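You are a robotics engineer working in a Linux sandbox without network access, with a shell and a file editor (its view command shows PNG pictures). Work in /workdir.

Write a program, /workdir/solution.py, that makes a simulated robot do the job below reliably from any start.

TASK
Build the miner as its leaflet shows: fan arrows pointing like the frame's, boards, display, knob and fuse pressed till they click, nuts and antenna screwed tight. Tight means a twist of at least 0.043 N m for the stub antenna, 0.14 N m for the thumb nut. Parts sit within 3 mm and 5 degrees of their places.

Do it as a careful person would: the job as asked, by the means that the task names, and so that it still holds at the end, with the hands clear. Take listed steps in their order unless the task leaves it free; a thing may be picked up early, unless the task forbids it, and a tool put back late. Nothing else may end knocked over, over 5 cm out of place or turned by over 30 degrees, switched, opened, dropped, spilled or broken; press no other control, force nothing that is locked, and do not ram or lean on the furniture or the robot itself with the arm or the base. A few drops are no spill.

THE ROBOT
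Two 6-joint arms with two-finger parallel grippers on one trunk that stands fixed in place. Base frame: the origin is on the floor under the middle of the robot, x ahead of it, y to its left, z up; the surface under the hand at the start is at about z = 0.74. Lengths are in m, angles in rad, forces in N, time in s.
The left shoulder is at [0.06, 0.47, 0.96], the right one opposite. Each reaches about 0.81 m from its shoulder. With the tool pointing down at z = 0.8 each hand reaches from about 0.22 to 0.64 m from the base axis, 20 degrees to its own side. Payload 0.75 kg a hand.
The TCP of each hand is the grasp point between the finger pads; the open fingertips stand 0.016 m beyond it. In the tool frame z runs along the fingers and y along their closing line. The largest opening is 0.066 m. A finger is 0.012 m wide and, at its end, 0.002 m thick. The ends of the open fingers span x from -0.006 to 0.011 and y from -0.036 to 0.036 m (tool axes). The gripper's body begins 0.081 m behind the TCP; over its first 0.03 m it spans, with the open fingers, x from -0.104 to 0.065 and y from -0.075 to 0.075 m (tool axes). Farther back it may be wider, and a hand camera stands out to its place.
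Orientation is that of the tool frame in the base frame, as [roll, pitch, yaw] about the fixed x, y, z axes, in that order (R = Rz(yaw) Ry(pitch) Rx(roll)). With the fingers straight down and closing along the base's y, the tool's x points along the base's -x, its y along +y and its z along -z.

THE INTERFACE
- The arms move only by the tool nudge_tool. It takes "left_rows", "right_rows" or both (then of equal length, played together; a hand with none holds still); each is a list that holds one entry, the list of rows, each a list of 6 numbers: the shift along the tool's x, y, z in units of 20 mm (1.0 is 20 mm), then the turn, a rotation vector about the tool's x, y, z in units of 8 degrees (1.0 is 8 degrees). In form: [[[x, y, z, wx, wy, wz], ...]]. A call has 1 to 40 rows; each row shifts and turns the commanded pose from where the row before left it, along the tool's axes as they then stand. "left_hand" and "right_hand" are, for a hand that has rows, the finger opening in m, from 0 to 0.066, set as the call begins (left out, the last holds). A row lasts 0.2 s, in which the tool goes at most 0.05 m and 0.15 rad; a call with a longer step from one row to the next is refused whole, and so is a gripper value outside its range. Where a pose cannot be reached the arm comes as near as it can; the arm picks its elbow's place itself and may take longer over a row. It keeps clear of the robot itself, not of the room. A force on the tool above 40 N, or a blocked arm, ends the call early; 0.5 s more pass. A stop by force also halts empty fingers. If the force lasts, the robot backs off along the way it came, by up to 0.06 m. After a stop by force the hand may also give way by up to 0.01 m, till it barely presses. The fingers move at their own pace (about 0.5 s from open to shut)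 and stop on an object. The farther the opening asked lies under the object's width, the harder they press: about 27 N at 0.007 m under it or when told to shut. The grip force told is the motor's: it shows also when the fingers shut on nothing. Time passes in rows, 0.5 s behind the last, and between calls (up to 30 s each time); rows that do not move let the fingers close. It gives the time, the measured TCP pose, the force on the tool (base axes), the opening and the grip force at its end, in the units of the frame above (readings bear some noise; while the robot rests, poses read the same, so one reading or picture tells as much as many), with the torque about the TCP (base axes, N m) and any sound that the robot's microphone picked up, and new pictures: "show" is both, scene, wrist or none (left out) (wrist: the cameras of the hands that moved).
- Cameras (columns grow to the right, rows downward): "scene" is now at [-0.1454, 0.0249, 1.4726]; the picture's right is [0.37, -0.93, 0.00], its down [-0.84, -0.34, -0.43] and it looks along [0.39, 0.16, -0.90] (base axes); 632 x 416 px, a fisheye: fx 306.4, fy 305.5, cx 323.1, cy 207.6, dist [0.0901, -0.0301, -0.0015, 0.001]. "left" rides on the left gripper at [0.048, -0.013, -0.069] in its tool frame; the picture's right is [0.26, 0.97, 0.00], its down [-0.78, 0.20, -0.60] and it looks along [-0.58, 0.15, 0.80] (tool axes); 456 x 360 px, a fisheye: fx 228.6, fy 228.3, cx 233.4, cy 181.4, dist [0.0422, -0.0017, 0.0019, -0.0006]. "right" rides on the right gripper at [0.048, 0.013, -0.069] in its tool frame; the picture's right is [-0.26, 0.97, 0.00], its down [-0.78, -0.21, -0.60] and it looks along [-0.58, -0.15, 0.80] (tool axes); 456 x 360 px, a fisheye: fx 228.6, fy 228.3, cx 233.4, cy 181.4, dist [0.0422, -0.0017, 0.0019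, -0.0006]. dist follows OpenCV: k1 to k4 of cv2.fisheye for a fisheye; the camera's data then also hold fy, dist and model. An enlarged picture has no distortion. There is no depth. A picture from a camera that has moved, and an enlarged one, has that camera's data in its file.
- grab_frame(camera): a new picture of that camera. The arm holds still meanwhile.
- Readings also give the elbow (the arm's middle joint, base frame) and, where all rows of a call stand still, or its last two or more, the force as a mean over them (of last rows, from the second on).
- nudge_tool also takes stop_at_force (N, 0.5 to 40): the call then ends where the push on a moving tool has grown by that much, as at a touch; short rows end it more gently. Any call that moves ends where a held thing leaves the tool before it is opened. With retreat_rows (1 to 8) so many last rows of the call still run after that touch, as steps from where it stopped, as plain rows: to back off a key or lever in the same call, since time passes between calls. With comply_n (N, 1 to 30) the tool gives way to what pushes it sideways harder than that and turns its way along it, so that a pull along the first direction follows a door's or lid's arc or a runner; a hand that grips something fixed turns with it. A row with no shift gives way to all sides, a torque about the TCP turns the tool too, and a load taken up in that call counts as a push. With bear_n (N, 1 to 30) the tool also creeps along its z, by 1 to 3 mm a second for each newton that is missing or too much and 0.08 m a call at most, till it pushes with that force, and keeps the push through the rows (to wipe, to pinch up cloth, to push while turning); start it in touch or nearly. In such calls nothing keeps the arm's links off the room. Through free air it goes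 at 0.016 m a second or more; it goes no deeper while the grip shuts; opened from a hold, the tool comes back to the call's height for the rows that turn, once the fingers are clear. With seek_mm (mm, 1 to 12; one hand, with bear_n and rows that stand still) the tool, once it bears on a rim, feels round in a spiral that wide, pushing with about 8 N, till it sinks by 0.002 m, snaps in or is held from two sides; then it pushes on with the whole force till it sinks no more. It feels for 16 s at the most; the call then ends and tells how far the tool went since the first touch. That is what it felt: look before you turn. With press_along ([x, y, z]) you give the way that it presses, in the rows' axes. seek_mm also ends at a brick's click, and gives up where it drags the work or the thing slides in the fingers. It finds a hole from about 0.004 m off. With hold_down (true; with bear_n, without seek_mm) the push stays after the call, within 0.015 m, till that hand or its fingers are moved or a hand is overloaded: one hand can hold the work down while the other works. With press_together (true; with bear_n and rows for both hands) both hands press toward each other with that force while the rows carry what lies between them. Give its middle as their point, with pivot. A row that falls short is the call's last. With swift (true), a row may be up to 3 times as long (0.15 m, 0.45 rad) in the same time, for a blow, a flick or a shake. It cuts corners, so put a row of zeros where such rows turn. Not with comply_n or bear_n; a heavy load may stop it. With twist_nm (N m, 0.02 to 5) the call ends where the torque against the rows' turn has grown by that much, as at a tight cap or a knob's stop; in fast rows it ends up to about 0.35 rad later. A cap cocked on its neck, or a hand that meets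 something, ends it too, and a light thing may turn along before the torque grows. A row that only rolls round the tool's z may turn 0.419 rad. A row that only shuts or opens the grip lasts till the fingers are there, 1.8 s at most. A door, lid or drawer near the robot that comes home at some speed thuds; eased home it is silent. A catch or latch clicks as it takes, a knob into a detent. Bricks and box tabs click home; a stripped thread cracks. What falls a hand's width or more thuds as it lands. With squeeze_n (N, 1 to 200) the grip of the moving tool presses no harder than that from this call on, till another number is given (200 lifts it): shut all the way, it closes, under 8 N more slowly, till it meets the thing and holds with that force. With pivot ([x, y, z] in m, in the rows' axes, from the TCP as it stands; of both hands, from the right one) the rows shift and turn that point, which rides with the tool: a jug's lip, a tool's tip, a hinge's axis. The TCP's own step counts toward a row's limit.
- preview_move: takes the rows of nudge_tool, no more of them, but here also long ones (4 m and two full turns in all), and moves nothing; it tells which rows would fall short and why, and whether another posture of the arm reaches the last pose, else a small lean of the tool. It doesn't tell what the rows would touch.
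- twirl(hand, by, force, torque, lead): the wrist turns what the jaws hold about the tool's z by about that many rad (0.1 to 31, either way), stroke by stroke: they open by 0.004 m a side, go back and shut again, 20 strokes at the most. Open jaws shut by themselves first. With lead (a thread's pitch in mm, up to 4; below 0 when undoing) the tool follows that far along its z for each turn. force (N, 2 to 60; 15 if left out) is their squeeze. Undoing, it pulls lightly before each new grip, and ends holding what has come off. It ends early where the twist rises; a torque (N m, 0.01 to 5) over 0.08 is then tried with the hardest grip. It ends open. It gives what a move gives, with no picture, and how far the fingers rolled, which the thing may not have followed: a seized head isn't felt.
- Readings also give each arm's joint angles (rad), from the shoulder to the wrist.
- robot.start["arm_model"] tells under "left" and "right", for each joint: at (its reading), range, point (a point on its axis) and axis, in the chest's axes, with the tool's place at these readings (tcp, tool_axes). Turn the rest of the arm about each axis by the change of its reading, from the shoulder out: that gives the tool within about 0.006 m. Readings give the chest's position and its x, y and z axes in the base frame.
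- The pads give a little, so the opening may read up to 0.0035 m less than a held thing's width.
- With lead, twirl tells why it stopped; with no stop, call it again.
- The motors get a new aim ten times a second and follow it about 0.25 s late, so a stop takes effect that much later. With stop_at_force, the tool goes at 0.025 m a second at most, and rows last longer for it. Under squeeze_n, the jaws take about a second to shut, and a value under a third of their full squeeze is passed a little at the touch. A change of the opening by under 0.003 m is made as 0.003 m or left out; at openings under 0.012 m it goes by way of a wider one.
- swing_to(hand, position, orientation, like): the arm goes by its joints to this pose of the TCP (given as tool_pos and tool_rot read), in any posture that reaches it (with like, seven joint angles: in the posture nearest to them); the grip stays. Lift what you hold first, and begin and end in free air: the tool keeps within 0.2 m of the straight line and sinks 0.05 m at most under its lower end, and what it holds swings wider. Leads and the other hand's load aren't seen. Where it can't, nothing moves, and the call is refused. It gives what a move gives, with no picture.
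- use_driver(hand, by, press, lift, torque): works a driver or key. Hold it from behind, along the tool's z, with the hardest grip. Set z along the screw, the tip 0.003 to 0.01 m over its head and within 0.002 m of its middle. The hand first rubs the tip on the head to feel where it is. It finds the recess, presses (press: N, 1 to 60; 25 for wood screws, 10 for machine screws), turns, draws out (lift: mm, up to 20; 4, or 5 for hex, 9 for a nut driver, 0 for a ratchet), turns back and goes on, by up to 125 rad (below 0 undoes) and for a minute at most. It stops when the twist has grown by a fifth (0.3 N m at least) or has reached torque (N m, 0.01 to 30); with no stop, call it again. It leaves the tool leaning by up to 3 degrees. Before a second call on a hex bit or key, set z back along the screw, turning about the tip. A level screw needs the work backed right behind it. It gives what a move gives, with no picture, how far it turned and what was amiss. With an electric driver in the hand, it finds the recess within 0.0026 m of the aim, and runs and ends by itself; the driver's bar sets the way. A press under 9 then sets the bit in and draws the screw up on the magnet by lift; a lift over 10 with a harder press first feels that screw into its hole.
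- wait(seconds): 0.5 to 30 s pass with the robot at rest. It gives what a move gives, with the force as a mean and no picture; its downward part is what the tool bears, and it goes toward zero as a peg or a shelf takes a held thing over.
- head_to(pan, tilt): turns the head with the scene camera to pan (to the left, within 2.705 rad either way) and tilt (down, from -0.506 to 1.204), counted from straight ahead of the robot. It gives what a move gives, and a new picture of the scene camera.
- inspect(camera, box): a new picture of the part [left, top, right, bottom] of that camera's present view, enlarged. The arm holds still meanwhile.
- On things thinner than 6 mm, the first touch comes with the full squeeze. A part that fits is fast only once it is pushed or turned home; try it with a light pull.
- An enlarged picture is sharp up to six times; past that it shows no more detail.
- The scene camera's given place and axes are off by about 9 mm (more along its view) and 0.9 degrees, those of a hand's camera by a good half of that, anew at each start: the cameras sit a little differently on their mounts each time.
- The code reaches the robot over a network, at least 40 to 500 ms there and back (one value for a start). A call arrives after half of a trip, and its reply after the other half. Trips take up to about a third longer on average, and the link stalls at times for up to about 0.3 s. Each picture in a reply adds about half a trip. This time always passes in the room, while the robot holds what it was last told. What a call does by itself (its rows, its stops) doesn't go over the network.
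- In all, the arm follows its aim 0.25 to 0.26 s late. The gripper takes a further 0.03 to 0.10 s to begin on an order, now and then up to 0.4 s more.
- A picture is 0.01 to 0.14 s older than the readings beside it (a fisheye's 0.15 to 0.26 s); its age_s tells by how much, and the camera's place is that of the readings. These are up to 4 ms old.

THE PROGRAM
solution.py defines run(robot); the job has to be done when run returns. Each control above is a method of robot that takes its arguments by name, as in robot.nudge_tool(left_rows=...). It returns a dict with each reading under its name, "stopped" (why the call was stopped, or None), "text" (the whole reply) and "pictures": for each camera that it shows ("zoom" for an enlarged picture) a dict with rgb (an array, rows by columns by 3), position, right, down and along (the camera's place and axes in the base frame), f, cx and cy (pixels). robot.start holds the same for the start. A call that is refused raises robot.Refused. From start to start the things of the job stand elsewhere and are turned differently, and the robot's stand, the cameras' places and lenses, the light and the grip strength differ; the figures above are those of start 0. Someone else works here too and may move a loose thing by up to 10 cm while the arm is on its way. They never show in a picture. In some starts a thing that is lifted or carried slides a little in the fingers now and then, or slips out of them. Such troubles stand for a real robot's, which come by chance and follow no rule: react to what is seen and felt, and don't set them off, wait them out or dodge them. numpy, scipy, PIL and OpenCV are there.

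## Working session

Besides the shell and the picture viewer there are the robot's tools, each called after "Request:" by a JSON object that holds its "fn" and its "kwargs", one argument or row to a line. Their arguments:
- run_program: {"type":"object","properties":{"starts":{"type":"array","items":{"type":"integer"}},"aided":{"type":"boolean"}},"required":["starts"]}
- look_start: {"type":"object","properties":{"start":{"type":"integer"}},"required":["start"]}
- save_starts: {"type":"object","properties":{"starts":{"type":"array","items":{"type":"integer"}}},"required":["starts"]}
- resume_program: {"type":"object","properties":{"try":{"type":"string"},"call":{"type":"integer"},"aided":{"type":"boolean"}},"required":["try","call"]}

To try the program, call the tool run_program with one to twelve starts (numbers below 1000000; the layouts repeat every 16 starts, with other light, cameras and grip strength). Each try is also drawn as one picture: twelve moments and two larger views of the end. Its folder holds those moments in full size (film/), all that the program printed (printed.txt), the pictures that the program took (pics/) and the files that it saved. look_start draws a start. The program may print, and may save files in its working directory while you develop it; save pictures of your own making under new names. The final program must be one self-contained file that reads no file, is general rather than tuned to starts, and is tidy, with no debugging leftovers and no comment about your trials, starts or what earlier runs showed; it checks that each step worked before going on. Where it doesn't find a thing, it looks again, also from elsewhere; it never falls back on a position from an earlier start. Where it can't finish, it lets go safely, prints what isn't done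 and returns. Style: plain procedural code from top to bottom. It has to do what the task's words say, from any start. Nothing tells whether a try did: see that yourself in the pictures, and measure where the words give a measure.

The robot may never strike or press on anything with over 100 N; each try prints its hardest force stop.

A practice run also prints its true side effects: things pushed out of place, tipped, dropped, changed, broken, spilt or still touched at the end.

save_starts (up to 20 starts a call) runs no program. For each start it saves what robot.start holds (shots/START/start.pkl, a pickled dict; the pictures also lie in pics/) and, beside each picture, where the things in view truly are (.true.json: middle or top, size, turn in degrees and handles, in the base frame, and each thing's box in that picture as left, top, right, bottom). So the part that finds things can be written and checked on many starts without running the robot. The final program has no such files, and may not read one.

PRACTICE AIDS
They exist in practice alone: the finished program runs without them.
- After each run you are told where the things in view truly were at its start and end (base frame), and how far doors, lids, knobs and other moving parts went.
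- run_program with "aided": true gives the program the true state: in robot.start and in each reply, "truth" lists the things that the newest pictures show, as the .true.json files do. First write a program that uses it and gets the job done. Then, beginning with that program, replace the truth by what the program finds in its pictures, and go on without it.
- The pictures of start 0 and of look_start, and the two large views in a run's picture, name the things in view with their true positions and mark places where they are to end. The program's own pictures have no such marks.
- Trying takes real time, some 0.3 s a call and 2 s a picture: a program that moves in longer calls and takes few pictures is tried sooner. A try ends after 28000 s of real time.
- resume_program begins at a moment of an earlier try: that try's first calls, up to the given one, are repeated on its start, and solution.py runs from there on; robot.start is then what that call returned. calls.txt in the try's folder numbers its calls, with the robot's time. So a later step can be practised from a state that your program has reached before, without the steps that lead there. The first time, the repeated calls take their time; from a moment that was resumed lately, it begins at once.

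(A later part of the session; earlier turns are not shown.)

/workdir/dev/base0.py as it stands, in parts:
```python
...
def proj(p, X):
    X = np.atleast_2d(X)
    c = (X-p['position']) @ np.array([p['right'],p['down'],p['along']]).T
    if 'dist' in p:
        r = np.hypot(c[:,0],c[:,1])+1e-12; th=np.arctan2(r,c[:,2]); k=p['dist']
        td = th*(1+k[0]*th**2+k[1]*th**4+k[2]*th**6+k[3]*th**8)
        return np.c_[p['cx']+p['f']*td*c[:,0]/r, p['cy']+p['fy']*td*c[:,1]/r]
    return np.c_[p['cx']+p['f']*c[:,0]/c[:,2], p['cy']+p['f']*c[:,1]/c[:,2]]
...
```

Request:
{"fn": "run_program", "kwargs": {
  "starts": [8,9,10,11,12,13,14,15],
  "aided": true
}}

```text
start 8: the program ran to its end; ended at 7 s after 10 calls; force stops 0; side effects: none; picture: runs/007_start8/film.png
truly, at the start (base frame, m): miner frame middle [0.415, 0.0, 0.786], turned -90.0 degrees; case fan middle [0.374, 0.339, 0.77], turned -18.0 degrees; case fan middle [0.672, 0.359, 0.77], turned -86.0 degrees; fan guard middle [0.462, 0.257, 0.78], turned -81.0 degrees; fan guard middle [0.489, 0.261, 0.78], turned -81.0 degrees; copper bus bar middle [0.314, -0.068, 0.744], turned 87.0 degrees; copper bus bar middle [0.372, -0.22, 0.744], turned -52.0 degrees; side panel middle [0.517, 0.266, 0.784], turned -81.0 degrees; side panel middle [0.545, 0.27, 0.784], turned -81.0 degrees; top deck middle [0.694, -0.261, 0.761], turned 29.0 degrees; hash board middle [0.259, 0.162, 0.78], turned -89.0 degrees; hash board middle [0.295, 0.162, 0.78], turned -89.0 degrees; hash board middle [0.331, 0.163, 0.78], turned -89.0 degrees; thumb nut middle [0.499, 0.094, 0.746], turned 157.0 degrees; thumb nut middle [0.53, -0.327, 0.746], turned -166.0 degrees; control board middle [0.511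, -0.023, 0.748], turned -13.0 degrees
truly, at the end (base frame, m): miner frame middle [0.415, 0.0, 0.786], turned -90.0 degrees; case fan middle [0.374, 0.339, 0.77], turned -18.0 degrees; case fan middle [0.672, 0.359, 0.77], turned -86.0 degrees; fan guard middle [0.462, 0.257, 0.78], turned -81.0 degrees; fan guard middle [0.489, 0.261, 0.78], turned -81.0 degrees; copper bus bar middle [0.314, -0.068, 0.744], turned 87.0 degrees; copper bus bar middle [0.372, -0.22, 0.744], turned -52.0 degrees; side panel middle [0.517, 0.266, 0.784], turned -81.0 degrees; side panel middle [0.545, 0.27, 0.784], turned -81.0 degrees; top deck middle [0.694, -0.261, 0.761], turned 29.0 degrees; hash board middle [0.259, 0.162, 0.78], turned -89.0 degrees; hash board middle [0.295, 0.162, 0.78], turned -89.0 degrees; hash board middle [0.331, 0.163, 0.78], turned -89.0 degrees; thumb nut middle [0.499, 0.094, 0.746], turned 157.0 degrees; thumb nut middle [0.53, -0.327, 0.746], turned -166.0 degrees; control board middle [0.511, -0.023, 0.748], turned -13.0 degrees

start 9: the program ran to its end; ended at 12 s after 10 calls; force stops 0; side effects: none; picture: runs/007_start9/film.png
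truly, at the start (base frame, m): miner frame middle [0.426, 0.095, 0.786], turned 21.0 degrees; case fan middle [0.573, 0.47, 0.77], turned 173.0 degrees; case fan middle [0.443, 0.467, 0.77], turned 115.0 degrees; fan guard middle [0.415, 0.343, 0.78], turned -99.0 degrees; fan guard middle [0.443, 0.339, 0.78], turned -99.0 degrees; copper bus bar middle [0.377, -0.199, 0.744], turned -160.0 degrees; copper bus bar middle [0.376, -0.04, 0.744], turned -52.0 degrees; side panel middle [0.47, 0.335, 0.784], turned -99.0 degrees; side panel middle [0.498, 0.331, 0.784], turned -99.0 degrees; top deck middle [0.409, -0.065, 0.764], turned 17.0 degrees; hash board middle [0.253, 0.303, 0.78], turned -58.0 degrees; hash board middle [0.283, 0.322, 0.78], turned -58.0 degrees; hash board middle [0.314, 0.342, 0.78], turned -58.0 degrees; thumb nut middle [0.409, -0.388, 0.746], turned -98.0 degrees; thumb nut middle [0.662, -0.222, 0.746], turned -156.0 degrees; control board middle [0.609, -0.245, 0.748], turned 29.0 degrees
truly, at the end (base frame, m): miner frame middle [0.426, 0.095, 0.786], turned 21.0 degrees; case fan middle [0.573, 0.47, 0.77], turned 173.0 degrees; case fan middle [0.443, 0.467, 0.77], turned 115.0 degrees; fan guard middle [0.415, 0.343, 0.78], turned -99.0 degrees; fan guard middle [0.443, 0.339, 0.78], turned -99.0 degrees; copper bus bar middle [0.377, -0.199, 0.744], turned -160.0 degrees; copper bus bar middle [0.376, -0.04, 0.744], turned -52.0 degrees; side panel middle [0.47, 0.335, 0.784], turned -99.0 degrees; side panel middle [0.498, 0.331, 0.784], turned -99.0 degrees; top deck middle [0.409, -0.065, 0.764], turned 17.0 degrees; hash board middle [0.253, 0.303, 0.78], turned -58.0 degrees; hash board middle [0.283, 0.322, 0.78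], turned -58.0 degrees; hash board middle [0.314, 0.342, 0.78], turned -58.0 degrees; thumb nut middle [0.409, -0.388, 0.746], turned -98.0 degrees; thumb nut middle [0.662, -0.222, 0.746], turned -156.0 degrees; control board middle [0.609, -0.245, 0.748], turned 29.0 degrees

start 10: the program ran to its end; ended at 11 s after 10 calls; force stops 0; side effects: none; picture: runs/007_start10/film.png
truly, at the start (base frame, m): miner frame middle [0.418, 0.038, 0.786], turned -157.0 degrees; case fan middle [0.413, 0.396, 0.77], turned 73.0 degrees; case fan middle [0.517, 0.47, 0.77], turned -53.0 degrees; fan guard middle [0.444, 0.266, 0.78], turned -95.0 degrees; fan guard middle [0.472, 0.264, 0.78], turned -95.0 degrees; copper bus bar middle [0.532, -0.063, 0.744], turned 97.0 degrees; copper bus bar middle [0.265, -0.38, 0.744], turned 164.0 degrees; side panel middle [0.5, 0.261, 0.784], turned -95.0 degrees; side panel middle [0.528, 0.259, 0.784], turned -95.0 degrees; top deck middle [0.425, -0.276, 0.761], turned -100.0 degrees; hash board middle [0.293, 0.265, 0.78], turned -97.0 degrees; hash board middle [0.329, 0.26, 0.78], turned -97.0 degrees; hash board middle [0.365, 0.256, 0.78], turned -97.0 degrees; thumb nut middle [0.418, -0.101, 0.746], turned 98.0 degrees; control board middle [0.3, -0.476, 0.748], turned 93.0 degrees; display module middle [0.609, -0.28, 0.744], turned -86.0 degrees
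truly, at the end (base frame, m): miner frame middle [0.418, 0.038, 0.786], turned -157.0 degrees; case fan middle [0.413, 0.396, 0.77], turned 73.0 degrees; case fan middle [0.517, 0.47, 0.77], turned -53.0 degrees; fan guard middle [0.444, 0.266, 0.78], turned -95.0 degrees; fan guard middle [0.472, 0.264, 0.78], turned -95.0 degrees; copper bus bar middle [0.532, -0.063, 0.744], turned 97.0 degrees; copper bus bar middle [0.265, -0.38, 0.744], turned 164.0 degrees; side panel middle [0.5, 0.261, 0.784], turned -95.0 degrees; side panel middle [0.528, 0.259, 0.784], turned -95.0 degrees; top deck middle [0.425, -0.276, 0.761], turned -100.0 degrees; hash board middle [0.293, 0.265, 0.78], turned -97.0 degrees; hash board middle [0.329, 0.26, 0.78], turned -97.0 degrees; hash board middle [0.365, 0.256, 0.78], turned -97.0 degrees; thumb nut middle [0.418, -0.101, 0.746], turned 98.0 degrees; control board middle [0.3, -0.476, 0.748], turned 93.0 degrees; display module middle [0.609, -0.28, 0.744], turned -86.0 degrees

start 11: the program ran to its end; ended at 9 s after 10 calls; force stops 0; side effects: none; picture: runs/007_start11/film.png
truly, at the start (base frame, m): miner frame middle [0.415, -0.05, 0.786], turned -90.0 degrees; case fan middle [0.381, 0.318, 0.77], turned 86.0 degrees; case fan middle [0.668, 0.258, 0.77], turned 77.0 degrees; fan guard middle [0.453, 0.163, 0.78], turned -114.0 degrees; fan guard middle [0.478, 0.152, 0.78], turned -114.0 degrees; copper bus bar middle [0.41, -0.292, 0.744], turned 93.0 degrees; copper bus bar middle [0.276, -0.155, 0.744], turned 26.0 degrees; side panel middle [0.504, 0.14, 0.784], turned -114.0 degrees; side panel middle [0.529, 0.129, 0.784], turned -114.0 degrees; top deck middle [0.525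, -0.048, 0.754], turned -90.0 degrees; hash board middle [0.233, 0.142, 0.78], turned -77.0 degrees; hash board middle [0.268, 0.15, 0.78], turned -77.0 degrees; hash board middle [0.303, 0.158, 0.78], turned -77.0 degrees; thumb nut middle [0.553, -0.165, 0.746], turned -52.0 degrees; thumb nut middle [0.296, -0.077, 0.746], turned 12.0 degrees; control board middle [0.516, -0.34, 0.758], turned -144.0 degrees
truly, at the end (base frame, m): miner frame middle [0.415, -0.05, 0.786], turned -90.0 degrees; case fan middle [0.381, 0.318, 0.77], turned 86.0 degrees; case fan middle [0.668, 0.258, 0.77], turned 77.0 degrees; fan guard middle [0.453, 0.163, 0.78], turned -114.0 degrees; fan guard middle [0.478, 0.152, 0.78], turned -114.0 degrees; copper bus bar middle [0.41, -0.292, 0.744], turned 93.0 degrees; copper bus bar middle [0.276, -0.155, 0.744], turned 26.0 degrees; side panel middle [0.504, 0.14, 0.784], turned -114.0 degrees; side panel middle [0.529, 0.129, 0.784], turned -114.0 degrees; top deck middle [0.525, -0.048, 0.754], turned -90.0 degrees; hash board middle [0.233, 0.142, 0.78], turned -77.0 degrees; hash board middle [0.268, 0.15, 0.78], turned -77.0 degrees; hash board middle [0.303, 0.158, 0.78], turned -77.0 degrees; thumb nut middle [0.553, -0.165, 0.746], turned -52.0 degrees; thumb nut middle [0.296, -0.077, 0.746], turned 12.0 degrees; control board middle [0.516, -0.34, 0.758], turned -144.0 degrees

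start 12: the program ran to its end; ended at 10 s after 10 calls; force stops 0; side effects: none; picture: runs/007_start12/film.png
truly, at the start (base frame, m): miner frame middle [0.533, 0.154, 0.786], turned 178.0 degrees; case fan middle [0.367, 0.487, 0.77], turned 79.0 degrees; case fan middle [0.473, 0.401, 0.77], turned -98.0 degrees; fan guard middle [0.487, 0.285, 0.78], turned -90.0 degrees; fan guard middle [0.515, 0.285, 0.78], turned -90.0 degrees; copper bus bar middle [0.55, 0.016, 0.744], turned -123.0 degrees; copper bus bar middle [0.452, -0.25, 0.744], turned 61.0 degrees; side panel middle [0.543, 0.285, 0.784], turned -90.0 degrees; side panel middle [0.571, 0.285, 0.784], turned -90.0 degrees; top deck middle [0.477, -0.047, 0.758], turned -151.0 degrees; hash board middle [0.265, 0.138, 0.78], turned -102.0 degrees; hash board middle [0.3, 0.131, 0.78], turned -102.0 degrees; hash board middle [0.335, 0.123, 0.78], turned -102.0 degrees; thumb nut middle [0.421, 0.087, 0.746], turned -90.0 degrees; control board middle [0.561, -0.173, 0.751], turned -175.0 degrees; stub antenna middle [0.652, -0.246, 0.768], turned -85.0 degrees
truly, at the end (base frame, m): miner frame middle [0.533, 0.154, 0.786], turned 178.0 degrees; case fan middle [0.367, 0.487, 0.77], turned 79.0 degrees; case fan middle [0.473, 0.401, 0.77], turned -98.0 degrees; fan guard middle [0.487, 0.285, 0.78], turned -90.0 degrees; fan guard middle [0.515, 0.285, 0.78], turned -90.0 degrees; copper bus bar middle [0.452, -0.25, 0.744], turned 61.0 degrees; side panel middle [0.543, 0.285, 0.784], turned -90.0 degrees; side panel middle [0.571, 0.285, 0.784], turned -90.0 degrees; top deck middle [0.477, -0.047, 0.758], turned -151.0 degrees; hash board middle [0.265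, 0.138, 0.78], turned -102.0 degrees; hash board middle [0.3, 0.131, 0.78], turned -102.0 degrees; hash board middle [0.335, 0.123, 0.78], turned -102.0 degrees; thumb nut middle [0.421, 0.087, 0.746], turned -90.0 degrees; thumb nut middle [0.449, -0.351, 0.746], turned -104.0 degrees; control board middle [0.561, -0.173, 0.751], turned -175.0 degrees; display module middle [0.575, -0.346, 0.744], turned -55.0 degrees

start 13: the program ran to its end; ended at 9 s after 10 calls; force stops 0; side effects: none; picture: runs/007_start13/film.png
truly, at the start (base frame, m): miner frame middle [0.434, -0.042, 0.786], turned 58.0 degrees; case fan middle [0.401, 0.441, 0.77], turned 115.0 degrees; case fan middle [0.502, 0.396, 0.77], turned -36.0 degrees; fan guard middle [0.454, 0.252, 0.78], turned -111.0 degrees; fan guard middle [0.48, 0.242, 0.78], turned -111.0 degrees; copper bus bar middle [0.352, -0.236, 0.744], turned 157.0 degrees; copper bus bar middle [0.452, -0.298, 0.744], turned 16.0 degrees; side panel middle [0.506, 0.232, 0.784], turned -111.0 degrees; side panel middle [0.532, 0.222, 0.784], turned -111.0 degrees; top deck middle [0.472, -0.53, 0.754], turned -6.0 degrees; hash board middle [0.278, 0.167, 0.78], turned -117.0 degrees; hash board middle [0.31, 0.151, 0.78], turned -117.0 degrees; hash board middle [0.342, 0.135, 0.78], turned -117.0 degrees; thumb nut middle [0.607, 0.029, 0.746], turned 90.0 degrees; thumb nut middle [0.511, -0.395, 0.746], turned -81.0 degrees; control board middle [0.271, -0.283, 0.751], turned 159.0 degrees
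truly, at the end (base frame, m): miner frame middle [0.434, -0.042, 0.786], turned 58.0 degrees; case fan middle [0.401, 0.441, 0.77], turned 115.0 degrees; case fan middle [0.502, 0.396, 0.77], turned -36.0 degrees; fan guard middle [0.454, 0.252, 0.78], turned -111.0 degrees; fan guard middle [0.48, 0.242, 0.78], turned -111.0 degrees; copper bus bar middle [0.352, -0.236, 0.744], turned 157.0 degrees; copper bus bar middle [0.452, -0.298, 0.744], turned 16.0 degrees; side panel middle [0.506, 0.232, 0.784], turned -111.0 degrees; side panel middle [0.532, 0.222, 0.784], turned -111.0 degrees; top deck middle [0.472, -0.53, 0.754], turned -6.0 degrees; hash board middle [0.278, 0.167, 0.78], turned -117.0 degrees; hash board middle [0.31, 0.151, 0.78], turned -117.0 degrees; hash board middle [0.342, 0.135, 0.78], turned -117.0 degrees; thumb nut middle [0.607, 0.029, 0.746], turned 90.0 degrees; thumb nut middle [0.511, -0.395, 0.746], turned -81.0 degrees; control board middle [0.271, -0.283, 0.751], turned 159.0 degrees

start 14: the program ran to its end; ended at 12 s after 10 calls; force stops 0; side effects: none; picture: runs/007_start14/film.png
truly, at the start (base frame, m): miner frame middle [0.415, -0.1, 0.786], turned -90.0 degrees; case fan middle [0.396, 0.284, 0.77], turned 166.0 degrees; case fan middle [0.53, 0.304, 0.77], turned -47.0 degrees; fan guard middle [0.456, 0.129, 0.78], turned -82.0 degrees; fan guard middle [0.483, 0.132, 0.78], turned -82.0 degrees; copper bus bar middle [0.284, -0.057, 0.744], turned 91.0 degrees; copper bus bar middle [0.537, -0.106, 0.744], turned -17.0 degrees; side panel middle [0.511, 0.136, 0.784], turned -82.0 degrees; side panel middle [0.539, 0.14, 0.784], turned -82.0 degrees; top deck middle [0.424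, -0.573, 0.754], turned -5.0 degrees; hash board middle [0.258, 0.107, 0.78], turned -61.0 degrees; hash board middle [0.29, 0.125, 0.78], turned -61.0 degrees; hash board middle [0.321, 0.142, 0.78], turned -61.0 degrees; thumb nut middle [0.349, -0.244, 0.746], turned -41.0 degrees; control board middle [0.594, -0.377, 0.748], turned 123.0 degrees; display module middle [0.305, -0.186, 0.744], turned -177.0 degrees
truly, at the end (base frame, m): miner frame middle [0.415, -0.1, 0.786], turned -90.0 degrees; case fan middle [0.396, 0.284, 0.77], turned 166.0 degrees; case fan middle [0.53, 0.304, 0.77], turned -47.0 degrees; fan guard middle [0.456, 0.129, 0.78], turned -82.0 degrees; fan guard middle [0.483, 0.132, 0.78], turned -82.0 degrees; copper bus bar middle [0.284, -0.057, 0.744], turned 91.0 degrees; copper bus bar middle [0.537, -0.106, 0.744], turned -17.0 degrees; side panel middle [0.511, 0.136, 0.784], turned -82.0 degrees; side panel middle [0.539, 0.14, 0.784], turned -82.0 degrees; top deck middle [0.424, -0.573, 0.754], turned -5.0 degrees; hash board middle [0.258, 0.107, 0.78], turned -61.0 degrees; hash board middle [0.29, 0.125, 0.78], turned -61.0 degrees; hash board middle [0.321, 0.142, 0.78], turned -61.0 degrees; thumb nut middle [0.349, -0.244, 0.746], turned -41.0 degrees; thumb nut middle [0.418, -0.374, 0.746], turned 48.0 degrees; control board middle [0.594, -0.377, 0.748], turned 123.0 degrees

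start 15: the program ran to its end; ended at 7 s after 10 calls; force stops 0; side effects: none; picture: runs/007_start15/film.png
truly, at the start (base frame, m): miner frame middle [0.332, -0.088, 0.786], turned -114.0 degrees; case fan middle [0.513, 0.281, 0.77], turned -132.0 degrees; case fan middle [0.301, 0.298, 0.77], turned -121.0 degrees; fan guard middle [0.45, 0.119, 0.78], turned -71.0 degrees; fan guard middle [0.476, 0.128, 0.78], turned -71.0 degrees; copper bus bar middle [0.615, -0.401, 0.744], turned -139.0 degrees; copper bus bar middle [0.447, -0.451, 0.744], turned 161.0 degrees; side panel middle [0.502, 0.137, 0.784], turned -71.0 degrees; side panel middle [0.529, 0.146, 0.784], turned -71.0 degrees; top deck middle [0.489, -0.261, 0.766], turned -88.0 degrees; hash board middle [0.288, 0.133, 0.78], turned -66.0 degrees; hash board middle [0.321, 0.148, 0.78], turned -66.0 degrees; hash board middle [0.354, 0.162, 0.78], turned -66.0 degrees; thumb nut middle [0.476, -0.119, 0.746], turned 174.0 degrees; thumb nut middle [0.413, -0.56, 0.746], turned 54.0 degrees; control board middle [0.473, -0.563, 0.748], turned 81.0 degrees
truly, at the end (base frame, m): miner frame middle [0.332, -0.088, 0.786], turned -114.0 degrees; case fan middle [0.513, 0.281, 0.77], turned -132.0 degrees; case fan middle [0.301, 0.298, 0.77], turned -121.0 degrees; fan guard middle [0.45, 0.119, 0.78], turned -71.0 degrees; fan guard middle [0.476, 0.128, 0.78], turned -71.0 degrees; copper bus bar middle [0.615, -0.401, 0.744], turned -139.0 degrees; copper bus bar middle [0.447, -0.451, 0.744], turned 161.0 degrees; side panel middle [0.502, 0.137, 0.784], turned -71.0 degrees; side panel middle [0.529, 0.146, 0.784], turned -71.0 degrees; top deck middle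 [0.489, -0.261, 0.766], turned -88.0 degrees; hash board middle [0.288, 0.133, 0.78], turned -66.0 degrees; hash board middle [0.321, 0.148, 0.78], turned -66.0 degrees; hash board middle [0.354, 0.162, 0.78], turned -66.0 degrees; thumb nut middle [0.476, -0.119, 0.746], turned 174.0 degrees; thumb nut middle [0.413, -0.56, 0.746], turned 54.0 degrees; control board middle [0.473, -0.563, 0.748], turned 81.0 degrees
```

```bash
cd /workdir; cat > dev/survey.py <<'EOF'
import pickle, glob, numpy as np, cv2, sys
exec(open('/workdir/dev/base0.py').read())
allt={}
for s in range(16):
    d=glob.glob(f'/workdir/runs/00[67]_start{s}')[0]
    things=[]
    X,Y=np.meshgrid(np.linspace(0.80,0.15,650),np.linspace(0.65,-0.65,1300),indexing='ij')
    P=np.c_[X.ravel(),Y.ravel(),np.full(X.size,0.745)]
    w=pickle.load(open(d+'/wide.pkl','rb'))['pictures']['scene']
    uv=proj(w,P).reshape(650,1300,2).astype(np.float32)
    out=cv2.remap(w['rgb'],uv[...,0],uv[...,1],cv2.INTER_LINEAR)
    for i in range(8):
        r=pickle.load(open(d+f'/t{i}.pkl','rb'))
        for t in r['truth']:
            if not any(t['name']==u['name'] and t['centre']==u['centre'] for u in things): things.append(t)
        p=r['pictures']['zoom']; uv=proj(p,P).reshape(650,1300,2).astype(np.float32)
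        m=(uv.min(2)>1)&(uv.max(2)<630)
        out[m]=cv2.remap(p['rgb'],uv[...,0],uv[...,1],cv2.INTER_LINEAR)[m]
    cv2.imwrite(f'/workdir/dev/top{s}.png',out[...,::-1])
    allt[s]=things
pickle.dump(allt,open('/workdir/dev/truth.pkl','wb'))
names=sorted({t['name'] for s in allt for t in allt[s]})
for n in names:
    ts=[t for s in allt for t in allt[s] if t['name']==n]
    c=np.array([t['centre'] for t in ts])
    print(n,len(ts),ts[0]['size'],'x',c[:,0].min(),c[:,0].max(),'y',c[:,1].min(),c[:,1].max(),'z',c[:,2].min(),c[:,2].max(),'tilt',sorted({t['tilt'] for t in ts}), {k for t in ts for k in t}-{'name','centre','size','yaw','tilt','foot_top_z','box'})
for s in allt:
    print(s,[(t['name'][:5],t['centre'][:2],t['yaw'],t['tilt']) for t in allt[s] if t['name'] in('miner frame','top deck','control board')])
EOF
python3 dev/survey.py
```

```text
case fan 32 [0.02, 0.06, 0.06] x 0.278 0.672 y 0.193 0.546 z 0.77 0.77 tilt [0] set()
control board 16 [0.064, 0.04, 0.017] x 0.255 0.609 y -0.563 0.043 z 0.748 0.758 tilt [0, 3, 6, 13, 14, 23] set()
copper bus bar 32 [0.012, 0.06, 0.008] x 0.265 0.727 y -0.539 0.128 z 0.744 0.744 tilt [0] set()
display module 6 [0.036, 0.02, 0.012] x 0.305 0.684 y -0.41 -0.186 z 0.744 0.744 tilt [19] set()
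fan guard 32 [0.065, 0.002, 0.069] x 0.377 0.532 y 0.119 0.368 z 0.78 0.78 tilt [1] set()
hash board 48 [0.103, 0.014, 0.072] x 0.202 0.374 y 0.044 0.342 z 0.78 0.78 tilt [3] set()
miner frame 16 [0.17, 0.09, 0.092] x 0.332 0.545 y -0.1 0.154 z 0.786 0.786 tilt [0] set()
side panel 32 [0.12, 0.003, 0.077] x 0.432 0.587 y 0.129 0.37 z 0.784 0.784 tilt [1] set()
thumb nut 31 [0.02, 0.02, 0.013] x 0.296 0.662 y -0.56 0.115 z 0.746 0.746 tilt [0] set()
top deck 16 [0.17, 0.09, 0.028] x 0.274 0.694 y -0.573 -0.047 z 0.754 0.766 tilt [0, 2, 4, 5, 9, 11] set()
0 [('miner', [0.415, 0.1], -90.0, 0), ('top d', [0.47, -0.131], -95.0, 0), ('contr', [0.36, -0.132], 22.0, 0)]
1 [('miner', [0.464, -0.045], -47.0, 0), ('top d', [0.274, -0.244], -59.0, 4), ('contr', [0.601, -0.346], -150.0, 0)]
2 [('miner', [0.406, -0.043], -93.0, 0), ('top d', [0.536, -0.345], 19.0, 5), ('contr', [0.362, -0.254], -178.0, 13)]
3 [('miner', [0.426, 0.094], 28.0, 0), ('top d', [0.372, -0.371], -168.0, 5), ('contr', [0.437, -0.131], -67.0, 3)]
4 [('miner', [0.545, 0.097], -88.0, 0), ('top d', [0.536, -0.123], 44.0, 0), ('contr', [0.458, -0.272], 72.0, 3)]
5 [('miner', [0.491, -0.066], -83.0, 0), ('top d', [0.486, -0.228], 7.0, 11), ('contr', [0.255, -0.426], 151.0, 23)]
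6 [('miner', [0.421, 0.119], 52.0, 0), ('top d', [0.391, -0.12], 87.0, 0), ('contr', [0.553, -0.304], 71.0, 0)]
7 [('miner', [0.509, 0.061], -78.0, 0), ('top d', [0.483, -0.195], -98.0, 0), ('contr', [0.368, 0.043], 101.0, 0)]
8 [('miner', [0.415, 0.0], -90.0, 0), ('top d', [0.694, -0.261], 29.0, 4), ('contr', [0.511, -0.023], -13.0, 0)]
9 [('miner', [0.426, 0.095], 21.0, 0), ('top d', [0.409, -0.065], 17.0, 2), ('contr', [0.609, -0.245], 29.0, 0)]
10 [('miner', [0.418, 0.038], -157.0, 0), ('top d', [0.425, -0.276], -100.0, 9), ('contr', [0.3, -0.476], 93.0, 0)]
11 [('miner', [0.415, -0.05], -90.0, 0), ('top d', [0.525, -0.048], -90.0, 0), ('contr', [0.516, -0.34], -144.0, 14)]
12 [('miner', [0.533, 0.154], 178.0, 0), ('top d', [0.477, -0.047], -151.0, 2), ('contr', [0.561, -0.173], -175.0, 0)]
13 [('miner', [0.434, -0.042], 58.0, 0), ('top d', [0.472, -0.53], -6.0, 0), ('contr', [0.271, -0.283], 159.0, 6)]
14 [('miner', [0.415, -0.1], -90.0, 0), ('top d', [0.424, -0.573], -5.0, 0), ('contr', [0.594, -0.377], 123.0, 0)]
15 [('miner', [0.332, -0.088], -114.0, 0), ('top d', [0.489, -0.261], -88.0, 0), ('contr', [0.473, -0.563], 81.0, 0)]
```

```bash
cd /workdir/dev; python3 -c "
import cv2, numpy as np
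for k in range(4):
    ims=[cv2.imread(f'top{s}.png')[:, 50:1300] for s in range(4*k,4*k+4)]
    ims=[cv2.resize(i,None,fx=0.78,fy=0.78,interpolation=cv2.INTER_AREA) for i in ims]
    for j,i in enumerate(ims): cv2.putText(i,str(4*k+j),(10,30),0,1,(0,255,255),2)
    cv2.imwrite(f'tops{k}.jpg',np.vstack([np.hstack(ims[:2]),np.hstack(ims[2:])]),[1,92])
"
```

```text
(no output)
```

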